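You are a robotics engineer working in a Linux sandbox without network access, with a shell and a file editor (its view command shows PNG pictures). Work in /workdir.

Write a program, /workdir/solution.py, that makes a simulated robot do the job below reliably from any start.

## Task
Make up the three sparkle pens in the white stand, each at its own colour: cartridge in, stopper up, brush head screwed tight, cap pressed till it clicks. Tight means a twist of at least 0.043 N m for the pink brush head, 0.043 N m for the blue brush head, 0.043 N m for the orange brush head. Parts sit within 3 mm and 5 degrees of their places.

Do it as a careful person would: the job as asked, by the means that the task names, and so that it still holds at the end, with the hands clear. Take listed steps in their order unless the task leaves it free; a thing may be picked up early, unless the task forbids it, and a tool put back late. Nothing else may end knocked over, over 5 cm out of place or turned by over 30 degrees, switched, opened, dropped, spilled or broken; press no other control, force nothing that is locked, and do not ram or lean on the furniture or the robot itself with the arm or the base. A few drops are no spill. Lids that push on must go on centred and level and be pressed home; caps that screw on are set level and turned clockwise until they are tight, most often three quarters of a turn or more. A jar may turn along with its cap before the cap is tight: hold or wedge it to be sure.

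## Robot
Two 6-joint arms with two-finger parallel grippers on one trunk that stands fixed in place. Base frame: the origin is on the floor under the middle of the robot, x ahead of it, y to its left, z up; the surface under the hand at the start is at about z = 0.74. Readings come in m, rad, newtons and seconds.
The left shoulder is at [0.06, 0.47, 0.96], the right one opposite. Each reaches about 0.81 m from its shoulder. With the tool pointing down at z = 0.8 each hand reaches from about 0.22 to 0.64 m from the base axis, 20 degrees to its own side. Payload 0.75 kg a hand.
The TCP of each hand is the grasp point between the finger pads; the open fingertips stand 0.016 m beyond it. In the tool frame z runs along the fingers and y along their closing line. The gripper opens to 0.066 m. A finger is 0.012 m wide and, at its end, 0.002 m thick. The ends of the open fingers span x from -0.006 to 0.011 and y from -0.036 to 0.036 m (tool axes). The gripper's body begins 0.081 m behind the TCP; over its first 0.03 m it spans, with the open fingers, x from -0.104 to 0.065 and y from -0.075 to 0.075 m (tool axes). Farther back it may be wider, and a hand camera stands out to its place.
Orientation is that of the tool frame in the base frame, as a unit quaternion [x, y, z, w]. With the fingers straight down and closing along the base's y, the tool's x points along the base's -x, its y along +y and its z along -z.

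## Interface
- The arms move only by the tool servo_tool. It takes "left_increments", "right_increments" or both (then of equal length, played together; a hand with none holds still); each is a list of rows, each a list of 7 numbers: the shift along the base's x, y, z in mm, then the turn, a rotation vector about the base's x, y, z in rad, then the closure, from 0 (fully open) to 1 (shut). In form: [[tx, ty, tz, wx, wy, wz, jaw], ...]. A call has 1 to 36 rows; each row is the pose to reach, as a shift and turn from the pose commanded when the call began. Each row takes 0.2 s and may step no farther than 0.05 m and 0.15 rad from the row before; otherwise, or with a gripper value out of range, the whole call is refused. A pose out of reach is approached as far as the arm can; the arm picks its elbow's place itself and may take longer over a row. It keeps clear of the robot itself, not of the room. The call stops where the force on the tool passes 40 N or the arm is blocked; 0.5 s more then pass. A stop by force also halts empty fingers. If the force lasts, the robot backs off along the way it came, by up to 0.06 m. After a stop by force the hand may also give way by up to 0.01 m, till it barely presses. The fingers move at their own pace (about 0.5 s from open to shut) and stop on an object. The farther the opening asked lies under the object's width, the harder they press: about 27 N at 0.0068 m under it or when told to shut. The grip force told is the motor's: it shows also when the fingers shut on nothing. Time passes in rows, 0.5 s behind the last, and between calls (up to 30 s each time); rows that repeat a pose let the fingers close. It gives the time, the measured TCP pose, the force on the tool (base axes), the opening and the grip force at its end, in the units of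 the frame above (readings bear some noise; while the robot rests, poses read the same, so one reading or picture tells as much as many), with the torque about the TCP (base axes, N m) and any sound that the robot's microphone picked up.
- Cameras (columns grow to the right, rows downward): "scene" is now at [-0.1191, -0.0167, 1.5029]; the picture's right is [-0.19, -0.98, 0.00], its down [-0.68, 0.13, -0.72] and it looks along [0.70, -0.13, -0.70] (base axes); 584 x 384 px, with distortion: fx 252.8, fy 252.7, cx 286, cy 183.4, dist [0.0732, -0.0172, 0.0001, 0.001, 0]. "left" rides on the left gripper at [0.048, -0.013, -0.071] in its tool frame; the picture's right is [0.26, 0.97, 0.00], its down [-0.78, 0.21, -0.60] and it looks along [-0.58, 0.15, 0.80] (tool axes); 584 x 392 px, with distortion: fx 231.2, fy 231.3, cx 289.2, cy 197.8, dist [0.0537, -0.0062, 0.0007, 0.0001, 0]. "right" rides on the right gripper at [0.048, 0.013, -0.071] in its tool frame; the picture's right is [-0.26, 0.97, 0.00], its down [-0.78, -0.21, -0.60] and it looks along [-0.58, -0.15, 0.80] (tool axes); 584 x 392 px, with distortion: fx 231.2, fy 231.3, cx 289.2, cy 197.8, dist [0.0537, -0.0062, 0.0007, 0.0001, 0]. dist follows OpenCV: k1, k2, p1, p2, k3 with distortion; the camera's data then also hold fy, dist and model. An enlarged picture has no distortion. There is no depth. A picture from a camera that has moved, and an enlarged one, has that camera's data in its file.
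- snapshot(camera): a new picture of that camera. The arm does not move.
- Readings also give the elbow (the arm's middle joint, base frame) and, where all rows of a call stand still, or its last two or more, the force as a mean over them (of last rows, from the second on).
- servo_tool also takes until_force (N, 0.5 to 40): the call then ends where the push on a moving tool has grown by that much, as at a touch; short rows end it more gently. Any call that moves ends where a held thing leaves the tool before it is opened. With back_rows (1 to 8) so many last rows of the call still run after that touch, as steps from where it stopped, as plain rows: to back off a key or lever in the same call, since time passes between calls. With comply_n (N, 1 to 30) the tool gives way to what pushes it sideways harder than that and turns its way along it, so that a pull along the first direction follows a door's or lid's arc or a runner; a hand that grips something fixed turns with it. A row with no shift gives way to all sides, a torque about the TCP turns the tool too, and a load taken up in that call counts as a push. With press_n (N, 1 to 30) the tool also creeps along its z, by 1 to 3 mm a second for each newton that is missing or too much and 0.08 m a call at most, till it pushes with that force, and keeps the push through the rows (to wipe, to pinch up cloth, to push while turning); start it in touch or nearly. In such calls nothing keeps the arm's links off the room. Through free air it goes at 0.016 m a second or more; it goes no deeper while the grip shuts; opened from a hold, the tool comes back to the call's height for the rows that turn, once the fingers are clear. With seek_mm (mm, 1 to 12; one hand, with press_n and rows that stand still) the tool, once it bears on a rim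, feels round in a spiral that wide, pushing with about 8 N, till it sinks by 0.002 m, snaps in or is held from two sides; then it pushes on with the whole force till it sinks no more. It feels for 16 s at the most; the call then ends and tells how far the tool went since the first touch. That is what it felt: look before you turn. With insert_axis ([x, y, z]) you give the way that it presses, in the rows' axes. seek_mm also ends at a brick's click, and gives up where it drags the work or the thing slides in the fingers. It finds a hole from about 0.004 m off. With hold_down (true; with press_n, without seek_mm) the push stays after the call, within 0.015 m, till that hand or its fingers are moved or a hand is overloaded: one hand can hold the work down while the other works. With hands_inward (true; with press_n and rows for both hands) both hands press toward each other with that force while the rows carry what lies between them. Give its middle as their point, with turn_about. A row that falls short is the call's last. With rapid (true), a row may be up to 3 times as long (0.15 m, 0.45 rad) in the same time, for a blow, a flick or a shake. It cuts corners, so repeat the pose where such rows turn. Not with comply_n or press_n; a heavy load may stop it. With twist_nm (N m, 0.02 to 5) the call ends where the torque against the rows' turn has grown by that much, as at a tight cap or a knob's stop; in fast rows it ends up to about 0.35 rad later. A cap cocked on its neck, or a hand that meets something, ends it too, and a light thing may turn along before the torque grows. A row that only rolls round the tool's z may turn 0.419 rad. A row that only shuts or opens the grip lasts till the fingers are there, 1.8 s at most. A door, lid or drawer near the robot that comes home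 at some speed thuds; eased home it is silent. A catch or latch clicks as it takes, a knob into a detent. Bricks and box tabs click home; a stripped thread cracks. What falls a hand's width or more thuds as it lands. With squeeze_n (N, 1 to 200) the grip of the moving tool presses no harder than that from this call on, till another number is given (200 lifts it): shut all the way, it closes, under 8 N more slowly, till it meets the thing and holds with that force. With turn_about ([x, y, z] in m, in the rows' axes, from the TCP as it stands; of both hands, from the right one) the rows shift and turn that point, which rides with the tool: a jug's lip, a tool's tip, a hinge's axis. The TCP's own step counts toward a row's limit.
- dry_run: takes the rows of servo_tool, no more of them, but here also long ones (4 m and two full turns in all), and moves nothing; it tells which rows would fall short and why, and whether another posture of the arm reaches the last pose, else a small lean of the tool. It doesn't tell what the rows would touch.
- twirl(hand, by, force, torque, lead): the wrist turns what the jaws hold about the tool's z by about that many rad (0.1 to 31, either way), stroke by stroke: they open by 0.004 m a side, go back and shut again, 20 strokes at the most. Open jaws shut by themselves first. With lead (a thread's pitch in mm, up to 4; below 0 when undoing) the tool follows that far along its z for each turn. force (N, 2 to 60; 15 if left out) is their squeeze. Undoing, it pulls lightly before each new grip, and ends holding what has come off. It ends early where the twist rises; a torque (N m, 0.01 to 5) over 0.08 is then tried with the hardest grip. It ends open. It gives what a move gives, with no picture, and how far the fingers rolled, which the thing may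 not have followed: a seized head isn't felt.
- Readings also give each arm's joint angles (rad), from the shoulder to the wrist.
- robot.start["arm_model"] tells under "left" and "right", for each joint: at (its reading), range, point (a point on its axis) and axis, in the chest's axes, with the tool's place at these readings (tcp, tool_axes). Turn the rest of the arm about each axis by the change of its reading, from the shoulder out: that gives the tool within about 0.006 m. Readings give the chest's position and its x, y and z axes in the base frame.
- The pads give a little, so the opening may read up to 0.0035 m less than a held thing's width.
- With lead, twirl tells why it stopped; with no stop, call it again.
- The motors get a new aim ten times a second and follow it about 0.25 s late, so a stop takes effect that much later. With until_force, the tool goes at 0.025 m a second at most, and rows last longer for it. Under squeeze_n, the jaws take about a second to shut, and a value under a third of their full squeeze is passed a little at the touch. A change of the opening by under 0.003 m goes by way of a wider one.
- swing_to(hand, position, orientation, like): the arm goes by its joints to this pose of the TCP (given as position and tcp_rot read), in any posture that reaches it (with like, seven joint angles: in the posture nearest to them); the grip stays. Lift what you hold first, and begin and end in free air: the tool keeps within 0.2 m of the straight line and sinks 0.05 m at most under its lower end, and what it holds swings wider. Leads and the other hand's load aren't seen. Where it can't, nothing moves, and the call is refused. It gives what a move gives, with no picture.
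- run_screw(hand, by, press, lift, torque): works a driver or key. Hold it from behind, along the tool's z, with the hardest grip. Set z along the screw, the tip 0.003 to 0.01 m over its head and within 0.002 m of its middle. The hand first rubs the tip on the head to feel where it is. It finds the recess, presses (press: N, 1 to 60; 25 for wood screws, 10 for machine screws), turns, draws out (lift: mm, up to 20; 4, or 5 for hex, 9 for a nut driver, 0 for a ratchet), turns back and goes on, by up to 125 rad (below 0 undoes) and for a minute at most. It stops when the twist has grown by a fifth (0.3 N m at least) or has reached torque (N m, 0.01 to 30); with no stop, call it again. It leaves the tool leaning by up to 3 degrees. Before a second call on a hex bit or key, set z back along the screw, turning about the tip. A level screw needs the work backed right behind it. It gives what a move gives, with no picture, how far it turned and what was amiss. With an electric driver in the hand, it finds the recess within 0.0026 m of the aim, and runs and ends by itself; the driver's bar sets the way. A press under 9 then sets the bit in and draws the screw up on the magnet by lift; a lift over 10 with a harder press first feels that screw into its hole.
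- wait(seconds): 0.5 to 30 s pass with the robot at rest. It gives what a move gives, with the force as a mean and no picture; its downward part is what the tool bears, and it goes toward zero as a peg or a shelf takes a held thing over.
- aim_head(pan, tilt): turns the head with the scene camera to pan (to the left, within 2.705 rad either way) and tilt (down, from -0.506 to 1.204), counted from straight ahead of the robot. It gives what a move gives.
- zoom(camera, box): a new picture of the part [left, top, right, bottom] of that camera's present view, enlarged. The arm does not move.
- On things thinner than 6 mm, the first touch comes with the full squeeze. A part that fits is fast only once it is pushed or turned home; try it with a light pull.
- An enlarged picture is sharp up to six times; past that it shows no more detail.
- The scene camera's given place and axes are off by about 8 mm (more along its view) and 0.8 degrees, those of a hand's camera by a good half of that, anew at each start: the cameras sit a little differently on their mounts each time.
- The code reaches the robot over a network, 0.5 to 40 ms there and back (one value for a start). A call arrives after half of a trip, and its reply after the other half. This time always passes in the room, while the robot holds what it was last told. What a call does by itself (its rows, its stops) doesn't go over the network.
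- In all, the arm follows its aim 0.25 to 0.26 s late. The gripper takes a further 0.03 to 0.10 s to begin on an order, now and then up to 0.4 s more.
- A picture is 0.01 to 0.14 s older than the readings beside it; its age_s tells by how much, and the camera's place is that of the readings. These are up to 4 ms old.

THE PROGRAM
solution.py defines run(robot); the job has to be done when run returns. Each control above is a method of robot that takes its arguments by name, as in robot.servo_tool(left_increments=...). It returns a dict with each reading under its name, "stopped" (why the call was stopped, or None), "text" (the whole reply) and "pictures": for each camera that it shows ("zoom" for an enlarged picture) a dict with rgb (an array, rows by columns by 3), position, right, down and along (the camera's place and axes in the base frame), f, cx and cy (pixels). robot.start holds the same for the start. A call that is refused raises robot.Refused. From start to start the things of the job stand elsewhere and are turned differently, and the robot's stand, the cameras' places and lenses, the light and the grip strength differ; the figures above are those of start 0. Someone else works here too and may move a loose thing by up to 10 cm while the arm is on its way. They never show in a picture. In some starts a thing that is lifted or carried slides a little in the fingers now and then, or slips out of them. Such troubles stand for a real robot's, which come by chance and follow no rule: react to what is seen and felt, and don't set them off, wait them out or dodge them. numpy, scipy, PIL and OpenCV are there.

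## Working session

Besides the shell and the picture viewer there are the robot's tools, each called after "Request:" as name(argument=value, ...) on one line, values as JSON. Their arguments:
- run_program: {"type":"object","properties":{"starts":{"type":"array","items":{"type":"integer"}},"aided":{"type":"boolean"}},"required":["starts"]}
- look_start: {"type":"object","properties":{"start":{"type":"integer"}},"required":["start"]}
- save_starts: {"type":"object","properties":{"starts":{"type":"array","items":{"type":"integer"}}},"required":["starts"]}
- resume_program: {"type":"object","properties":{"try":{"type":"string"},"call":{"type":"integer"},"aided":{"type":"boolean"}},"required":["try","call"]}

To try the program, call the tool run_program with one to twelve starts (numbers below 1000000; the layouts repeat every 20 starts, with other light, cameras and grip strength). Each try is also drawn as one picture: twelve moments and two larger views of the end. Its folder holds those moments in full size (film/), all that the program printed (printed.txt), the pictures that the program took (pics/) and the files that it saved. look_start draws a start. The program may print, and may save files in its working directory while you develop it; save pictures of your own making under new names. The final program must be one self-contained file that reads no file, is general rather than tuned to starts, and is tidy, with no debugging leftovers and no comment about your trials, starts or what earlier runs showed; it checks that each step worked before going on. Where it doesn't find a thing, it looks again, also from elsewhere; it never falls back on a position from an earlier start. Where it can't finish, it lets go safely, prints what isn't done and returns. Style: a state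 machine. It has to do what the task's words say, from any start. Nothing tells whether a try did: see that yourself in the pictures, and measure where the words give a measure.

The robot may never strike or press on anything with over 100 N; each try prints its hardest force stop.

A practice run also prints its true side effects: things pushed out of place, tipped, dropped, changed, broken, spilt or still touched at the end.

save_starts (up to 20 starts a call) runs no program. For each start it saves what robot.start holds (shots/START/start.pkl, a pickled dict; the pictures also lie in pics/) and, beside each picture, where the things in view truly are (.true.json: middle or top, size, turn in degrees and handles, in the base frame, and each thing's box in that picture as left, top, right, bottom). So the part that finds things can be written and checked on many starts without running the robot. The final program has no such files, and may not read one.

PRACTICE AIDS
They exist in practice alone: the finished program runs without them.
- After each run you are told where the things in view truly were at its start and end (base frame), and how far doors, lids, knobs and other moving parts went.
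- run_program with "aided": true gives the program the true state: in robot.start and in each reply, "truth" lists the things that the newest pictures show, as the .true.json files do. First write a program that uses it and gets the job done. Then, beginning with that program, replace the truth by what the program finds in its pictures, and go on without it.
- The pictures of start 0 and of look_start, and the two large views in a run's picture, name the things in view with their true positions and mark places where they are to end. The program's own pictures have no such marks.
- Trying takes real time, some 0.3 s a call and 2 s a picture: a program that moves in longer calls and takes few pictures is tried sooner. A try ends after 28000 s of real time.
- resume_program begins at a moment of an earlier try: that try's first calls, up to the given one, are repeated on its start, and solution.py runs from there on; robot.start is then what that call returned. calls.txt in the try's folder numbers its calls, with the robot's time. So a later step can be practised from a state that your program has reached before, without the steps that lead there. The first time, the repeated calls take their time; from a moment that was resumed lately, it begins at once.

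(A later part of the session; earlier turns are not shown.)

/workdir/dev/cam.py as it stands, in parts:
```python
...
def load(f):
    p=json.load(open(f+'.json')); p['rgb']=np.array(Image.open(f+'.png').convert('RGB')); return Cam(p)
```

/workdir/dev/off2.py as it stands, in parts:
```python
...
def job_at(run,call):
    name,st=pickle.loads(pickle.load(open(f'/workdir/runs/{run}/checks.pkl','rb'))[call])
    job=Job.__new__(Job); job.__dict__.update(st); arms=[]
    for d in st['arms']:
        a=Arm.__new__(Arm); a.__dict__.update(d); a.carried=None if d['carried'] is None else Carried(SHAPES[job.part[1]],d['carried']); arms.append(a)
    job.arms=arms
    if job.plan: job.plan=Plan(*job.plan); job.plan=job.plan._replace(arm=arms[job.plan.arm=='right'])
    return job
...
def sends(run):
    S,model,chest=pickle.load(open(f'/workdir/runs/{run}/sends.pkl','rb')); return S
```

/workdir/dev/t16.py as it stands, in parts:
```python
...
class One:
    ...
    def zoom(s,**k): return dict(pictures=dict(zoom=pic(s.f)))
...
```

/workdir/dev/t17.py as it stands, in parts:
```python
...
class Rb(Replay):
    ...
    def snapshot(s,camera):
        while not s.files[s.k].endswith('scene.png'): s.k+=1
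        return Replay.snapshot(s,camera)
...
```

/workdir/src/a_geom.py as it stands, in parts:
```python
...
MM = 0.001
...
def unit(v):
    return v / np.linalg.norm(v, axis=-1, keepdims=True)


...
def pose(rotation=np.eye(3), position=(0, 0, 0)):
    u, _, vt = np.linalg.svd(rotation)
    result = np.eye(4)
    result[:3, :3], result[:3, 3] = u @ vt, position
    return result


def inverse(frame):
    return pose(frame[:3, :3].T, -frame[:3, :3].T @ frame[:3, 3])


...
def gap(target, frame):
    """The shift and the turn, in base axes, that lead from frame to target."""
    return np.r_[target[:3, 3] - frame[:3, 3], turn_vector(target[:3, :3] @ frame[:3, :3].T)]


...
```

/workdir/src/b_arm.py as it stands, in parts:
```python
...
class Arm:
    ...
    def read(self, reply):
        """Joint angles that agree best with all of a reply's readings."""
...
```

```bash
cd /workdir && cat > dev/t19.py <<'EOF'
exec(open('/workdir/dev/off2.py').read())
np.set_printoptions(precision=2,suppress=True,linewidth=200)
for run in sys.argv[1:]:
    S=sends(run); J=pickle.load(open(f'/workdir/runs/{run}/checks.pkl','rb')); job=job_at(run,max(J))
    calls=[l.split() for l in open(f'/workdir/runs/{run}/calls.txt')]
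    snaps=[(int(c[0]),float(c[1])) for c in calls if c[3]=='snapshot']
    for k,side in enumerate(('left','right')):
        arm=job.arms[k]; cands=[]
        for n,t in snaps:
            prev=[d for d in S if d['side']==side and d['call']<n]
            if prev: d=prev[-1]; r=d['reply']; cands.append((n,t,d,pose(Rotation.from_quat(r[side+'_tcp_rot']).as_matrix(),r[side+'_position'])))
        lo=0
        for f in sorted(glob.glob(f'/workdir/runs/{run}/pics/*_{side}.json'),key=lambda f:int(os.path.basename(f).split('_')[0]))[1:45]:
            P=json.load(open(f)); C=pose(np.c_[P['right'],P['down'],P['along']],P['position']); no=int(os.path.basename(f).split('_')[0])
            cc=[c for c in cands if lo<c[0]<=no]
            if not cc: continue
            n,t,d,T=min(cc,key=lambda c:round(np.linalg.norm(gap(C@inverse(arm.mount),c[3])*[1,1,1,.3,.3,.3])*1e3,1)+c[0]*1e-6); lo=n
            g=gap(C@inverse(arm.mount),T); o=unit(T[:2,3]-arm.points[0,:2]); B=np.array([[o[0],o[1],0],[-o[1],o[0],0],[0,0,1]])
            print(side[0],no,n,f"dt{t-d['reply']['clock']:5.1f}",d['who'][0][:7].ljust(7),f"w{d['reply'][side+'_grip_width']*1e3:3.0f}",'base',B@g[:3]/MM,'tool',T[:3,:3].T@g[:3]/MM,'rot',T[:3,:3].T@g[3:]*1e3,'q',d['q2'].round(1))
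EOF
python3 dev/t19.py 029_start26
```

```text
l 136 133 dt  0.0 calibra w 66 base [-0.81 -0.42 -0.59] tool [ 0.92 -0.29  0.51] rot [ 0.77 -1.41  1.59] q [ 0.9  0.1  1.8 -0.   1.2  0.2]
l 139 136 dt  0.1 calibra w 66 base [-1.77  0.5  -0.26] tool [ 1.61 -0.93  0.14] rot [-1.31  0.08  1.1 ] q [ 0.7  0.2  1.8  0.1  1.2 -0.9]
l 143 139 dt  0.0 calibra w 66 base [-0.52 -0.13 -0.33] tool [0.55 0.24 0.19] rot [-0.03 -0.05  0.09] q [ 0.8 -0.1  2.2 -0.3  0.9  1. ]
l 146 142 dt  0.0 calibra w 66 base [-2.11  0.11 -0.47] tool [ 1.93 -0.26 -0.96] rot [-0.92  0.3   1.98] q [ 0.8  0.1  2.2  0.6  0.3 -0.8]
l 150 145 dt  0.0 calibra w 66 base [-0.78 -0.72 -0.31] tool [ 1.04 -0.28 -0.27] rot [-1.18 -1.57 -0.3 ] q [ 1.  -0.   2.2 -0.6  0.7  1. ]
l 192 181 dt  0.0 travel  w 66 base [-0.75  2.67 -0.62] tool [ 1.84 -2.09 -0.55] rot [-1.45  0.56  0.93] q [ 0.   0.9  1.1  0.4  1.7 -2.4]
l 195 184 dt  0.0 travel  w 66 base [-1.41  2.06 -0.63] tool [ 1.94 -1.59 -0.59] rot [-0.03 -0.4   1.14] q [-0.1  0.6  1.6  0.6  1.3 -2.2]
l 203 190 dt  0.0 approac w 34 base [-0.47  0.17 -0.27] tool [0.53 0.14 0.16] rot [0.69 0.6  1.07] q [ 0.3  0.2  1.9 -0.1  0.8  0. ]
l 227 211 dt  0.0 nudge   w 16 base [-1.65 -0.18 -0.56] tool [ 1.67 -0.51  0.13] rot [-1.13 -0.46  0.69] q [ 0.9  0.8  1.1  0.   1.1 -0.2]
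l 263 244 dt  0.3 travel  w 34 base [-2.11 -0.27 -0.17] tool [ 1.98 -0.69 -0.42] rot [-1.46  2.2   0.33] q [ 0.9  0.7  1.2  0.1  1.  -0.2]
l 288 267 dt  0.0 travel  w 66 base [ 0.34  0.2  -0.49] tool [ 0.1  -0.32  0.53] rot [ 0.05 -1.76 -1.74] q [ 0.9  0.6  1.6 -0.7  1.2  2. ]
l 291 270 dt  0.1 travel  w 66 base [ 0.32  0.96 -1.13] tool [ 0.1  -0.64  1.37] rot [1.37 0.65 0.  ] q [ 0.9  0.8  1.1 -0.6  1.6  2.2]
l 297 275 dt  0.0 approac w 34 base [-0.21  0.15 -0.48] tool [0.17 0.25 0.46] rot [-0.73  1.05 -1.54] q [ 0.7  0.4  1.7 -0.4  0.9  1.2]
l 324 300 dt  0.1 nudge   w 16 base [-1.66 -0.29 -0.21] tool [ 1.5  -0.72 -0.35] rot [ 0.24 -0.64  0.86] q [ 0.8  0.6  1.4  0.1  0.8 -0.4]
l 353 327 dt  0.3 travel  w 34 base [-2.2  -0.04 -0.46] tool [ 2.14 -0.59 -0.37] rot [-0.36  0.41  0.75] q [ 0.8  0.5  1.5  0.1  0.7 -0.3]
l 377 350 dt  0.0 travel  w 66 base [-1.01  2.66 -0.54] tool [ 1.89 -2.09 -0.68] rot [0.41 1.11 2.07] q [ 0.1  0.9  1.   0.5  1.7 -2.3]
l 381 353 dt  0.1 travel  w 66 base [-1.26  2.2  -0.47] tool [ 2.09 -1.22 -0.9 ] rot [0.49 0.38 1.03] q [ 0.1  0.6  1.6  0.6  1.3 -2.1]
l 387 359 dt  0.0 approac w 34 base [-0.76 -0.12 -0.19] tool [ 0.77 -0.2   0.01] rot [-1.04 -1.32 -1.01] q [ 0.4  0.3  1.8 -0.1  0.8 -0. ]
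l 408 378 dt  0.1 nudge   w 19 base [-1.52 -0.02 -0.3 ] tool [ 1.46 -0.53 -0.08] rot [ 0.6  -0.61  0.45] q [ 0.7  0.5  1.5  0.1  0.9 -0.4]
l 434 403 dt  0.0 nudge   w 19 base [-1.56  0.04 -0.45] tool [ 1.54 -0.53  0.06] rot [-0.54  0.32  0.55] q [ 0.7  0.5  1.5  0.1  0.9 -0.5]
l 468 436 dt  0.1 nudge   w 18 base [-1.91  0.26 -0.56] tool [ 1.88 -0.71  0.11] rot [-1.39  1.81  0.51] q [ 0.7  0.5  1.5  0.1  0.9 -0.6]
l 495 462 dt  0.0 nudge   w 18 base [-2.05  0.18 -0.74] tool [ 1.87 -1.07  0.34] rot [-1.27  0.88  0.13] q [ 0.7  0.5  1.4  0.1  1.  -0.7]
l 524 490 dt  0.3 travel  w 34 base [-1.95  0.21 -0.37] tool [ 1.72 -1.03 -0.06] rot [-0.66  0.53  0.09] q [ 0.7  0.5  1.6  0.2  0.9 -0.8]
l 548 513 dt  0.0 approac w 24 base [-2.08  1.06 -0.53] tool [ 2.01 -1.26 -0.32] rot [-1.08 -0.2  -1.28] q [ 0.3  0.   2.2  0.6  0.9 -1.6]
l 567 531 dt  0.0 nudge   w  7 base [-1.55 -0.33 -0.58] tool [ 1.66 -0.25 -0.14] rot [ 0.85 -1.    1.11] q [ 0.9  0.6  1.2 -0.1  1.   0.1]
l 574 538 dt  0.0 nudge   w  7 base [-1.34 -0.49 -0.39] tool [ 1.4  -0.39 -0.25] rot [ 1.06 -0.66 -0.1 ] q [ 0.9  0.5  1.2 -0.1  1.   0.1]
l 624 586 dt  0.2 travel  w 24 base [-1.95 -0.35 -0.41] tool [ 1.95 -0.19 -0.48] rot [0.54 0.64 0.15] q [ 0.9  0.5  1.4 -0.1  0.7  0.2]
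l 647 609 dt  0.0 approac w 24 base [-0.16  2.62 -0.55] tool [ 1.04 -2.46  0.16] rot [-1.35  1.23  0.16] q [ 0.3  0.3  1.8  0.1  1.5 -2.9]
l 669 630 dt  0.0 nudge   w  6 base [-1.53 -0.01 -0.36] tool [ 1.53 -0.01 -0.34] rot [-1.06  0.95  0.91] q [ 0.8  0.4  1.4 -0.   0.9  0. ]
l 676 637 dt  0.0 nudge   w  7 base [-1.55 -0.58 -0.4 ] tool [ 1.57 -0.58 -0.28] rot [-0.8   0.45 -0.74] q [ 0.8  0.4  1.4 -0.   0.9  0. ]
l 714 674 dt  0.2 travel  w 24 base [-1.71 -0.44 -0.24] tool [ 1.66 -0.43 -0.49] rot [-0.72 -0.95 -1.23] q [ 0.8  0.4  1.6 -0.1  0.7  0. ]
l 737 697 dt  0.0 approac w 24 base [-1.53  0.06 -0.36] tool [ 1.33 -0.85  0.03] rot [-1.35 -0.04  0.16] q [ 0.6  0.1  2.1  0.2  0.8 -0.9]
l 757 716 dt  0.0 nudge   w  7 base [-1.37 -0.36 -0.4 ] tool [ 1.39 -0.46  0.02] rot [-1.2  -0.86 -0.68] q [ 0.7  0.4  1.4 -0.   1.1 -0.1]
l 789 748 dt  0.1 travel  w 24 base [-0.95 -0.43 -0.  ] tool [ 0.9  -0.48 -0.25] rot [-1.66 -1.13  0.39] q [ 0.8  0.4  1.6 -0.   0.9 -0. ]
l 836 791 dt  1.7 set_jaw w 66 base [-2.12 -0.01 -0.85] tool [ 2.07 -0.96 -0.21] rot [-1.07  0.71  0.82] q [ 0.5 -0.1  2.   0.3  0.9 -0.8]
l 862 793 dt  2.0 set_jaw w 66 base [-2.85 -0.87 -3.05] tool [ 3.37 -2.09  1.53] rot [2.78 5.25 0.37] q [ 0.5 -0.1  2.   0.3  0.9 -0.8]
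l 1038 989 dt  7.6 travel  w 34 base [-0.6   0.82  2.36] tool [ 0.01  0.59 -2.51] rot [-4.48 -4.67 -1.39] q [ 0.7  0.4  1.6  0.2  0.9 -0.5]
l 1083 1032 dt  3.2 set_jaw w 66 base [-2.4  -0.3  -0.94] tool [ 2.32 -1.13 -0.22] rot [0.43 1.12 1.43] q [ 0.6 -0.   1.9  0.3  0.8 -0.6]
l 1103 1034 dt  3.4 set_jaw w 66 base [-2.65 -0.96 -2.37] tool [ 3.02 -1.85  1.02] rot [2.76 3.92 2.39] q [ 0.6 -0.   1.9  0.3  0.8 -0.6]
l 1121 1069 dt  0.0 travel  w 66 base [-2.03  0.81 -0.44] tool [ 2.04 -0.63 -0.62] rot [-0.5   0.46  1.11] q [ 0.5  0.1  1.7  0.4  1.  -1. ]
l 1326 1270 dt  0.0 travel  w 66 base [-2.34  0.74 -0.6 ] tool [ 2.1  -0.98 -1.01] rot [-1.12 -1.25  0.63] q [ 0.3  0.   2.   0.8  0.9 -1.5]
l 1370 1313 dt  4.1 travel  w 66 base [-1.57 -0.17 -0.15] tool [ 1.36 -0.58 -0.58] rot [ 0.2  -2.28  0.24] q [ 0.7  0.1  1.8  0.2  0.8 -0.4]
l 1411 1315 dt  4.4 travel  w 66 base [-0.11 -0.76 -0.32] tool [ 0.07 -0.76  0.32] rot [ 0.88 -3.96  2.52] q [ 0.7  0.1  1.8  0.2  0.8 -0.4]
l 1602 1541 dt  0.0 travel  w 66 base [-1.88  0.54 -0.57] tool [ 1.68 -1.13 -0.26] rot [-1.4   0.7   0.24] q [ 0.5  0.3  1.4  0.5  1.2 -1.2]
r 155 149 dt  0.1 calibra w 66 base [-0.66 -0.04 -0.37] tool [ 0.64 -0.25  0.32] rot [ 1.29 -0.6  -0.09] q [ 1.   0.5  1.2 -0.   1.3  0.4]
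r 159 152 dt  0.0 calibra w 66 base [-1.14 -0.5  -0.22] tool [1.26 0.07 0.1 ] rot [2.29 0.2  0.39] q [ 0.9  0.5  1.3  0.1  1.3 -0.5]
r 163 155 dt  0.0 calibra w 66 base [-0.06  0.28 -0.5 ] tool [0.4  0.08 0.41] rot [-0.82 -0.76  1.75] q [ 1.1  0.2  1.7 -0.3  1.1  1.3]
r 167 158 dt  0.1 calibra w 66 base [-1.59 -0.24 -0.59] tool [ 1.55 -0.44 -0.56] rot [ 0.31  1.26 -0.03] q [1.  0.3 1.7 0.  0.4 0.1]
r 170 161 dt  0.0 calibra w 66 base [-0.63  0.28 -0.64] tool [ 0.87 -0.29  0.21] rot [-0.04  0.07 -1.27] q [ 1.2  0.3  1.6 -0.5  0.9  1.2]
r 229 211 dt  3.2 travel  w 66 base [-1.4   0.29 -1.42] tool [ 1.94 -0.13  0.54] rot [ 0.1   3.12 -0.68] q [ 1.   0.   1.9 -0.1  0.7  0.4]
r 265 213 dt  3.4 travel  w 66 base [-2.48  0.98 -4.32] tool [4.43 0.11 2.5 ] rot [ 0.59  9.87 -0.69] q [ 1.   0.   1.9 -0.1  0.7  0.4]
r 326 300 dt  3.8 travel  w 66 base [-0.37  0.45  0.21] tool [ 0.34  0.33 -0.4 ] rot [-1.87 -0.84 -0.17] q [ 1.   0.1  1.8 -0.2  0.7  0.5]
r 355 302 dt  4.0 travel  w 66 base [1.08 1.32 0.96] tool [-0.98  1.65 -0.43] rot [-4.43 -4.13 -2.07] q [ 1.   0.1  1.8 -0.2  0.7  0.5]
r 410 378 dt  0.8 travel  w 66 base [-0.77  0.4  -0.84] tool [1.17 0.05 0.32] rot [ 0.33 -0.41  0.23] q [ 1.1  0.3  1.6 -0.2  0.8  0.5]
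r 436 380 dt  1.0 travel  w 66 base [1.81 0.62 0.77] tool [-1.63  1.26  0.13] rot [-2.61 -6.21  1.04] q [ 1.1  0.3  1.6 -0.2  0.8  0.5]
r 470 403 dt 21.9 travel  w 66 base [2.47 0.86 0.59] tool [-1.99  1.7   0.58] rot [-2.74 -6.51  1.43] q [ 1.1  0.3  1.6 -0.2  0.8  0.5]
r 497 405 dt 22.1 travel  w 66 base [2.67 0.88 0.24] tool [-1.98  1.76  0.97] rot [-2.62 -5.89  1.47] q [ 1.1  0.3  1.6 -0.2  0.8  0.5]
r 526 436 dt 50.1 travel  w 66 base [2.81 0.64 0.  ] tool [-2.05  1.56  1.27] rot [-2.79 -5.35  1.36] q [ 1.1  0.3  1.6 -0.2  0.8  0.5]
r 569 531 dt  1.6 travel  w 66 base [-1.17 -0.19 -0.4 ] tool [ 1.22 -0.06 -0.26] rot [-0.14 -1.54 -0.24] q [ 0.8 -0.   1.7  0.2  0.9 -0.3]
r 576 533 dt  1.8 travel  w 66 base [-0.24 -0.06  0.26] tool [ 0.07 -0.01 -0.35] rot [-0.08 -3.59 -1.  ] q [ 0.8 -0.   1.7  0.2  0.9 -0.3]
r 626 538 dt  5.6 travel  w 66 base [1.43 0.88 1.18] tool [-1.9   0.76 -0.19] rot [-1.06 -7.42 -4.63] q [ 0.8 -0.   1.7  0.2  0.9 -0.3]
r 671 630 dt  3.7 travel  w 66 base [-0.39 -0.02  0.17] tool [ 0.25  0.02 -0.34] rot [ 0.11 -3.68 -0.52] q [ 0.9  0.1  1.6  0.1  0.9 -0.1]
r 678 632 dt  4.0 travel  w 66 base [0.11 0.07 0.69] tool [-0.44  0.11 -0.54] rot [ 0.21 -5.25 -0.84] q [ 0.9  0.1  1.6  0.1  0.9 -0.1]
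r 716 637 dt  7.5 travel  w 66 base [1.52 0.23 1.01] tool [-1.82  0.2  -0.1 ] rot [ 0.33 -7.94 -1.93] q [ 0.9  0.1  1.6  0.1  0.9 -0.1]
r 759 716 dt  2.6 travel  w 66 base [-0.82 -0.34 -0.25] tool [ 0.82 -0.35 -0.23] rot [-0.03 -0.71 -0.92] q [ 0.9  0.2  1.4  0.1  1.  -0. ]
r 791 718 dt  2.9 travel  w 66 base [ 0.38  0.35 -0.  ] tool [-0.31  0.35  0.21] rot [-0.31 -2.61 -1.41] q [ 0.9  0.2  1.4  0.1  1.  -0. ]
r 814 772 dt  0.0 approac w 34 base [ 0.68  0.04 -0.71] tool [0.37 0.64 0.64] rot [ 0.02 -0.7   0.81] q [ 0.7  0.7  1.6 -0.8  1.1  2.1]
r 834 791 dt  0.1 nudge   w 18 base [-1.71  0.02 -0.78] tool [ 1.8  -0.07 -0.53] rot [0.11 0.67 0.62] q [ 1.   0.9  0.8  0.1  0.7 -0. ]
r 860 817 dt  0.3 travel  w 34 base [-1.51  0.15 -0.57] tool [ 1.51  0.09 -0.58] rot [-1.15 -0.32 -0.89] q [ 1.   0.8  1.1  0.1  0.6 -0. ]
r 1040 989 dt  0.1 set_jaw w 65 base [-0.98  0.33 -0.76] tool [ 1.27 -0.08  0.15] rot [-1.01 -0.93 -0.94] q [ 1.1  0.3  1.4 -0.2  1.   0.5]
r 1061 1012 dt  0.0 approac w 34 base [-1.   -1.61 -0.62] tool [ 1.93 -0.09 -0.45] rot [0.12 1.42 0.98] q [ 0.6  0.7  1.5  0.7  0.9 -1.6]
r 1081 1032 dt  0.1 nudge   w 18 base [-1.14 -0.14 -0.59] tool [ 1.28 -0.16 -0.1 ] rot [ 0.91  1.19 -1.36] q [ 0.9  0.8  0.9  0.1  0.9 -0.1]
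r 1101 1051 dt  0.3 travel  w 34 base [-1.52 -0.34 -0.46] tool [ 1.52 -0.35 -0.44] rot [ 1.26  0.78 -0.23] q [ 0.9  0.7  1.1  0.1  0.8 -0.1]
r 1119 1069 dt  6.7 set_jaw w 66 base [-0.14  0.47 -0.23] tool [0.44 0.31 0.03] rot [-1.24 -0.64  0.03] q [ 1.1  0.6  1.2 -0.3  1.   0.8]
r 1324 1270 dt  6.0 travel  w 34 base [-1.08  0.63  0.28] tool [ 0.93 -0.2  -0.86] rot [ 0.32  0.31 -1.43] q [ 1.1  0.9  0.7 -0.4  1.1  0.9]
r 1348 1293 dt  0.1 approac w 34 base [-0.11  0.07 -0.65] tool [ 0.38 -0.03  0.55] rot [-1.8  -0.61  0.49] q [ 0.7  0.7  1.4 -0.4  0.8  1. ]
r 1368 1313 dt  0.0 nudge   w 18 base [-1.48  0.01 -0.67] tool [ 1.62  0.05 -0.05] rot [ 1.3   0.71 -0.56] q [ 0.9  0.7  1.1  0.1  0.9 -0.1]
r 1409 1354 dt  0.4 travel  w 34 base [-1.2  -0.36 -0.53] tool [ 1.32 -0.31 -0.1 ] rot [0.66 1.27 0.97] q [ 0.9  0.6  1.2  0.1  0.9 -0.2]
r 1600 1541 dt  7.4 travel  w 33 base [-1.63  0.76 -0.22] tool [ 1.65 -0.09 -0.73] rot [ 0.17  1.52 -2.05] q [ 1.   0.6  1.2 -0.3  0.9  0.7]
r 1624 1565 dt  0.0 approac w 32 base [-0.67 -2.34 -0.81] tool [ 1.98  1.22 -1.08] rot [0.29 0.22 0.12] q [ 0.4  0.9  1.2  0.7  1.6 -2.3]
r 1642 1583 dt  0.0 nudge   w 15 base [-1.41  0.55 -0.96] tool [ 1.68 -0.33 -0.53] rot [ 0.51 -0.37 -0.77] q [ 1.1  0.9  0.8 -0.6  0.8  1. ]
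r 1685 1626 dt  0.3 travel  w 32 base [-1.08  0.32 -1.07] tool [ 1.49 -0.39 -0.14] rot [-1.12 -0.7  -0.88] q [ 1.2  0.8  1.1 -0.8  0.7  1.2]
r 1709 1649 dt  0.0 travel  w 66 base [-0.9  -0.98 -0.6 ] tool [ 1.45  0.12 -0.01] rot [ 0.95  0.96 -1.31] q [ 0.1  0.1  2.4  0.7  0.7 -1.8]
r 1712 1652 dt  0.0 travel  w 66 base [-0.54 -1.43 -0.86] tool [1.71 0.37 0.16] rot [-0.31  1.38  0.53] q [ 0.1  0.3  2.1  0.5  0.9 -2.1]
r 1718 1658 dt  0.0 approac w 32 base [ 0.8  -1.36 -0.44] tool [-0.96  1.31 -0.22] rot [-2.15  0.31 -0.07] q [-0.   0.3  2.3  0.9  0.8  0.9]
r 1743 1683 dt  0.0 nudge   w 15 base [-0.78  0.67 -1.22] tool [ 1.58 -0.16 -0.13] rot [-1.62 -0.28 -0.55] q [ 1.2  0.8  1.1 -1.   0.9  1.5]
r 1798 1737 dt  0.2 travel  w 31 base [-0.59  0.52 -0.89] tool [ 1.17 -0.12 -0.12] rot [ 0.38  0.24 -1.27] q [ 1.2  0.7  1.3 -1.1  0.8  1.7]
r 1842 1779 dt  2.2 set_jaw w 66 base [-0.91 -1.1  -0.45] tool [ 1.34 -0.13 -0.65] rot [ 1.78 -0.65 -0.47] q [ 0.5  0.3  1.5  0.8  1.1 -1.3]
```

```bash
cd /workdir && grep -rn "snapshot" runs/00[1-5]*/solution.py | head -5; grep -l "left_position" runs/*/printed.txt | head; cat > solution.py <<'EOF'
import numpy as np
def run(robot):
    r=robot.servo_tool(left_increments=[[0,10,0,0,0,0.1,0],[0,20,0,0,0,0.2,0]])
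    print({k:v for k,v in r.items() if k not in ('pictures','text')}, list(r['pictures']))
    for k in range(3):
        s=robot.snapshot(camera='left')
        print({k:v for k,v in s.items() if k not in ('pictures',)}, {k:v for k,v in s['pictures']['left'].items() if k!='rgb'})
    z=robot.zoom(camera='left',box=[100,100,200,200]); print({k:v for k,v in z.items() if k!='pictures'})
    w=robot.wait(seconds=0.5); print({k:v for k,v in w.items() if k not in ('pictures','text')})
EOF
```

```text
runs/003_start0/solution.py:13:    r=robot.snapshot(camera='scene'); print(r['text'])
runs/004_start0/solution.py:24:        r=s.r.snapshot(camera=c); s.keep(tag,r); return r['pictures'][c]
runs/005_start2/solution.py:24:        r=s.r.snapshot(camera=c); s.keep(tag,r); return r['pictures'][c]
runs/003_start0/printed.txt
runs/014_start0/printed.txt
```

Request:
run_program(starts=[26])

```text
start 26: the program ran to its end; ended at 2 s after 6 calls; force stops 0; side effects: none; picture: runs/031_start26/film.png
truly, at the start (base frame, m): pink pen barrel middle [0.47, 0.28, 0.797], turned -90.0 degrees; pink ink cartridge middle [0.34, 0.225, 0.793], turned -90.0 degrees; blue pen barrel middle [0.47, 0.225, 0.797], turned -76.0 degrees; blue ink cartridge middle [0.34, 0.335, 0.793], turned -90.0 degrees; orange pen barrel middle [0.47, 0.335, 0.797], turned -110.0 degrees; orange ink cartridge middle [0.34, 0.28, 0.793], turned -90.0 degrees; pink brush head middle [0.512, -0.261, 0.776], turned 164.0 degrees; pink brush cap middle [0.388, -0.158, 0.77], turned -50.0 degrees; blue brush head middle [0.431, -0.098, 0.776], turned 26.0 degrees; blue brush cap middle [0.351, -0.317, 0.748], turned -179.0 degrees; orange brush head middle [0.55, -0.159, 0.776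], turned 91.0 degrees; orange brush cap middle [0.331, -0.118, 0.77], turned -42.0 degrees; pen stand middle [0.44, 0.07, 0.767], turned -90.0 degrees; black project board middle [0.4, 0.07, 0.756], turned -90.0 degrees; address label middle [0.526, 0.51, 0.815], turned -90.0 degrees; sparkle pen leaflet middle [0.729, 0.011, 0.873], turned -90.0 degrees
truly, at the end (base frame, m): pink pen barrel middle [0.47, 0.28, 0.797], turned -90.0 degrees; pink ink cartridge middle [0.34, 0.225, 0.793], turned -90.0 degrees; blue pen barrel middle [0.47, 0.225, 0.797], turned -76.0 degrees; blue ink cartridge middle [0.34, 0.335, 0.793], turned -90.0 degrees; orange pen barrel middle [0.47, 0.335, 0.797], turned -110.0 degrees; orange ink cartridge middle [0.34, 0.28, 0.793], turned -90.0 degrees; pink brush head middle [0.512, -0.261, 0.776], turned 164.0 degrees; pink brush cap middle [0.388, -0.158, 0.77], turned -50.0 degrees; blue brush head middle [0.431, -0.098, 0.776], turned 26.0 degrees; blue brush cap middle [0.351, -0.317, 0.748], turned -179.0 degrees; orange brush head middle [0.55, -0.159, 0.776], turned 91.0 degrees; orange brush cap middle [0.331, -0.118, 0.77], turned -42.0 degrees; pen stand middle [0.44, 0.07, 0.767], turned -90.0 degrees; black project board middle [0.4, 0.07, 0.756], turned -90.0 degrees; address label middle [0.526, 0.51, 0.815], turned -90.0 degrees; sparkle pen leaflet middle [0.729, 0.011, 0.873], turned -90.0 degrees
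0662, 'right_finger_force': 0.0, 'right_joint angles': [0.904, 0.283, 0.0, 1.381, 0.002, 1.499, 0.899], 'right_elbow': [0.1441, -0.3573, 1.23], "left joints allow a turn about the tool's z of": [3.84, -2.094], 'chest position': [-0.0, 0.0, 0.9598], 'chest axes': [[1.0, 0.0, 0.0], [0.0, 1.0, 0.0], [0.0, 0.0, 1.0]], 'head pan, tilt': [0.106, 0.874]} []
{'stopped': None, 'text': 'taken', 'taken': ''} {'position': array([0.3344, 0.1742, 1.0697]), 'right': array([-0.4292,  0.903 ,  0.0224]), 'down': array([0.7354, 0.335 , 0.589 ]), 'along': array([ 0.5244,  0.2692, -0.8078]), 'f': 231.2, 'cx': 289.2, 'cy': 197.8, 'fy': 231.3, 'dist': array([ 0.0537, -0.0062,  0.0007,  0.0001,  0.    ]), 'model': 'radial', 'age_s': 0.085}
{'stopped': None, 'text': 'taken', 'taken': ''} {'position': array([0.3343, 0.1743, 1.0696]), 'right': array([-0.4294,  0.9029,  0.0224]), 'down': array([0.7354, 0.3352, 0.589 ]), 'along': array([ 0.5243,  0.2694, -0.8078]), 'f': 231.2, 'cx': 289.2, 'cy': 197.8, 'fy': 231.3, 'dist': array([ 0.0537, -0.0062,  0.0007,  0.0001,  0.    ]), 'model': 'radial', 'age_s': 0.101}
{'stopped': None, 'text': 'taken', 'taken': ''} {'position': array([0.3343, 0.1743, 1.0695]), 'right': array([-0.4295,  0.9028,  0.0225]), 'down': array([0.7354, 0.3352, 0.589 ]), 'along': array([ 0.5242,  0.2695, -0.8078]), 'f': 231.2, 'cx': 289.2, 'cy': 197.8, 'fy': 231.3, 'dist': array([ 0.0537, -0.0062,  0.0007,  0.0001,  0.    ]), 'model': 'radial', 'age_s': 0.098}
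{'stopped': None, 'text': '3.98 times; it has an f, cx and cy of its own', '3.98 times; it has an f, cx and cy of its own': ''}
{'stopped': None, 'clock': 2.1, 'left_position': [0.3776, 0.1957, 0.9995], 'left_tcp_rot': [-0.092, 0.996, 0.01, -0.009], 'left_force': [5.7, -5.0, 1.8], 'left_mean force': [5.46, -5.17, 1.27], 'left_torque': [0.05, 0.06, -0.09], 'left_grip_width': 0.0662, 'left_finger_force': 0.0, 'left_joint angles': [0.712, 0.234, 0.0, 1.468, 0.0, 1.466, 0.897], 'left_elbow': [0.1553, 0.3869, 1.2384], 'right_position': [0.3287, -0.1276, 1.0037], 'right_tcp_rot': [-0.002, 1.0, -0.009, -0.007], 'right_force': [0.9, 1.4, 0.2], 'right_mean force': [1.02, 1.26, 0.59], 'right_torque': [-0.06, 0.03, -0.03], 'right_grip_width': 0.0662, 'right_finger_force': 0.1, 'right_joint angles': [0.904, 0.283, 0.0, 1.381, 0.002, 1.499, 0.899], 'right_elbow': [0.1441, -0.3573, 1.23], 'chest position': [-0.0, 0.0, 0.9598], 'chest axes': [[1.0, 0.0, 0.0], [0.0, 1.0, 0.0], [0.0, 0.0, 1.0]], 'head pan, tilt': [0.106, 0.874]}
```

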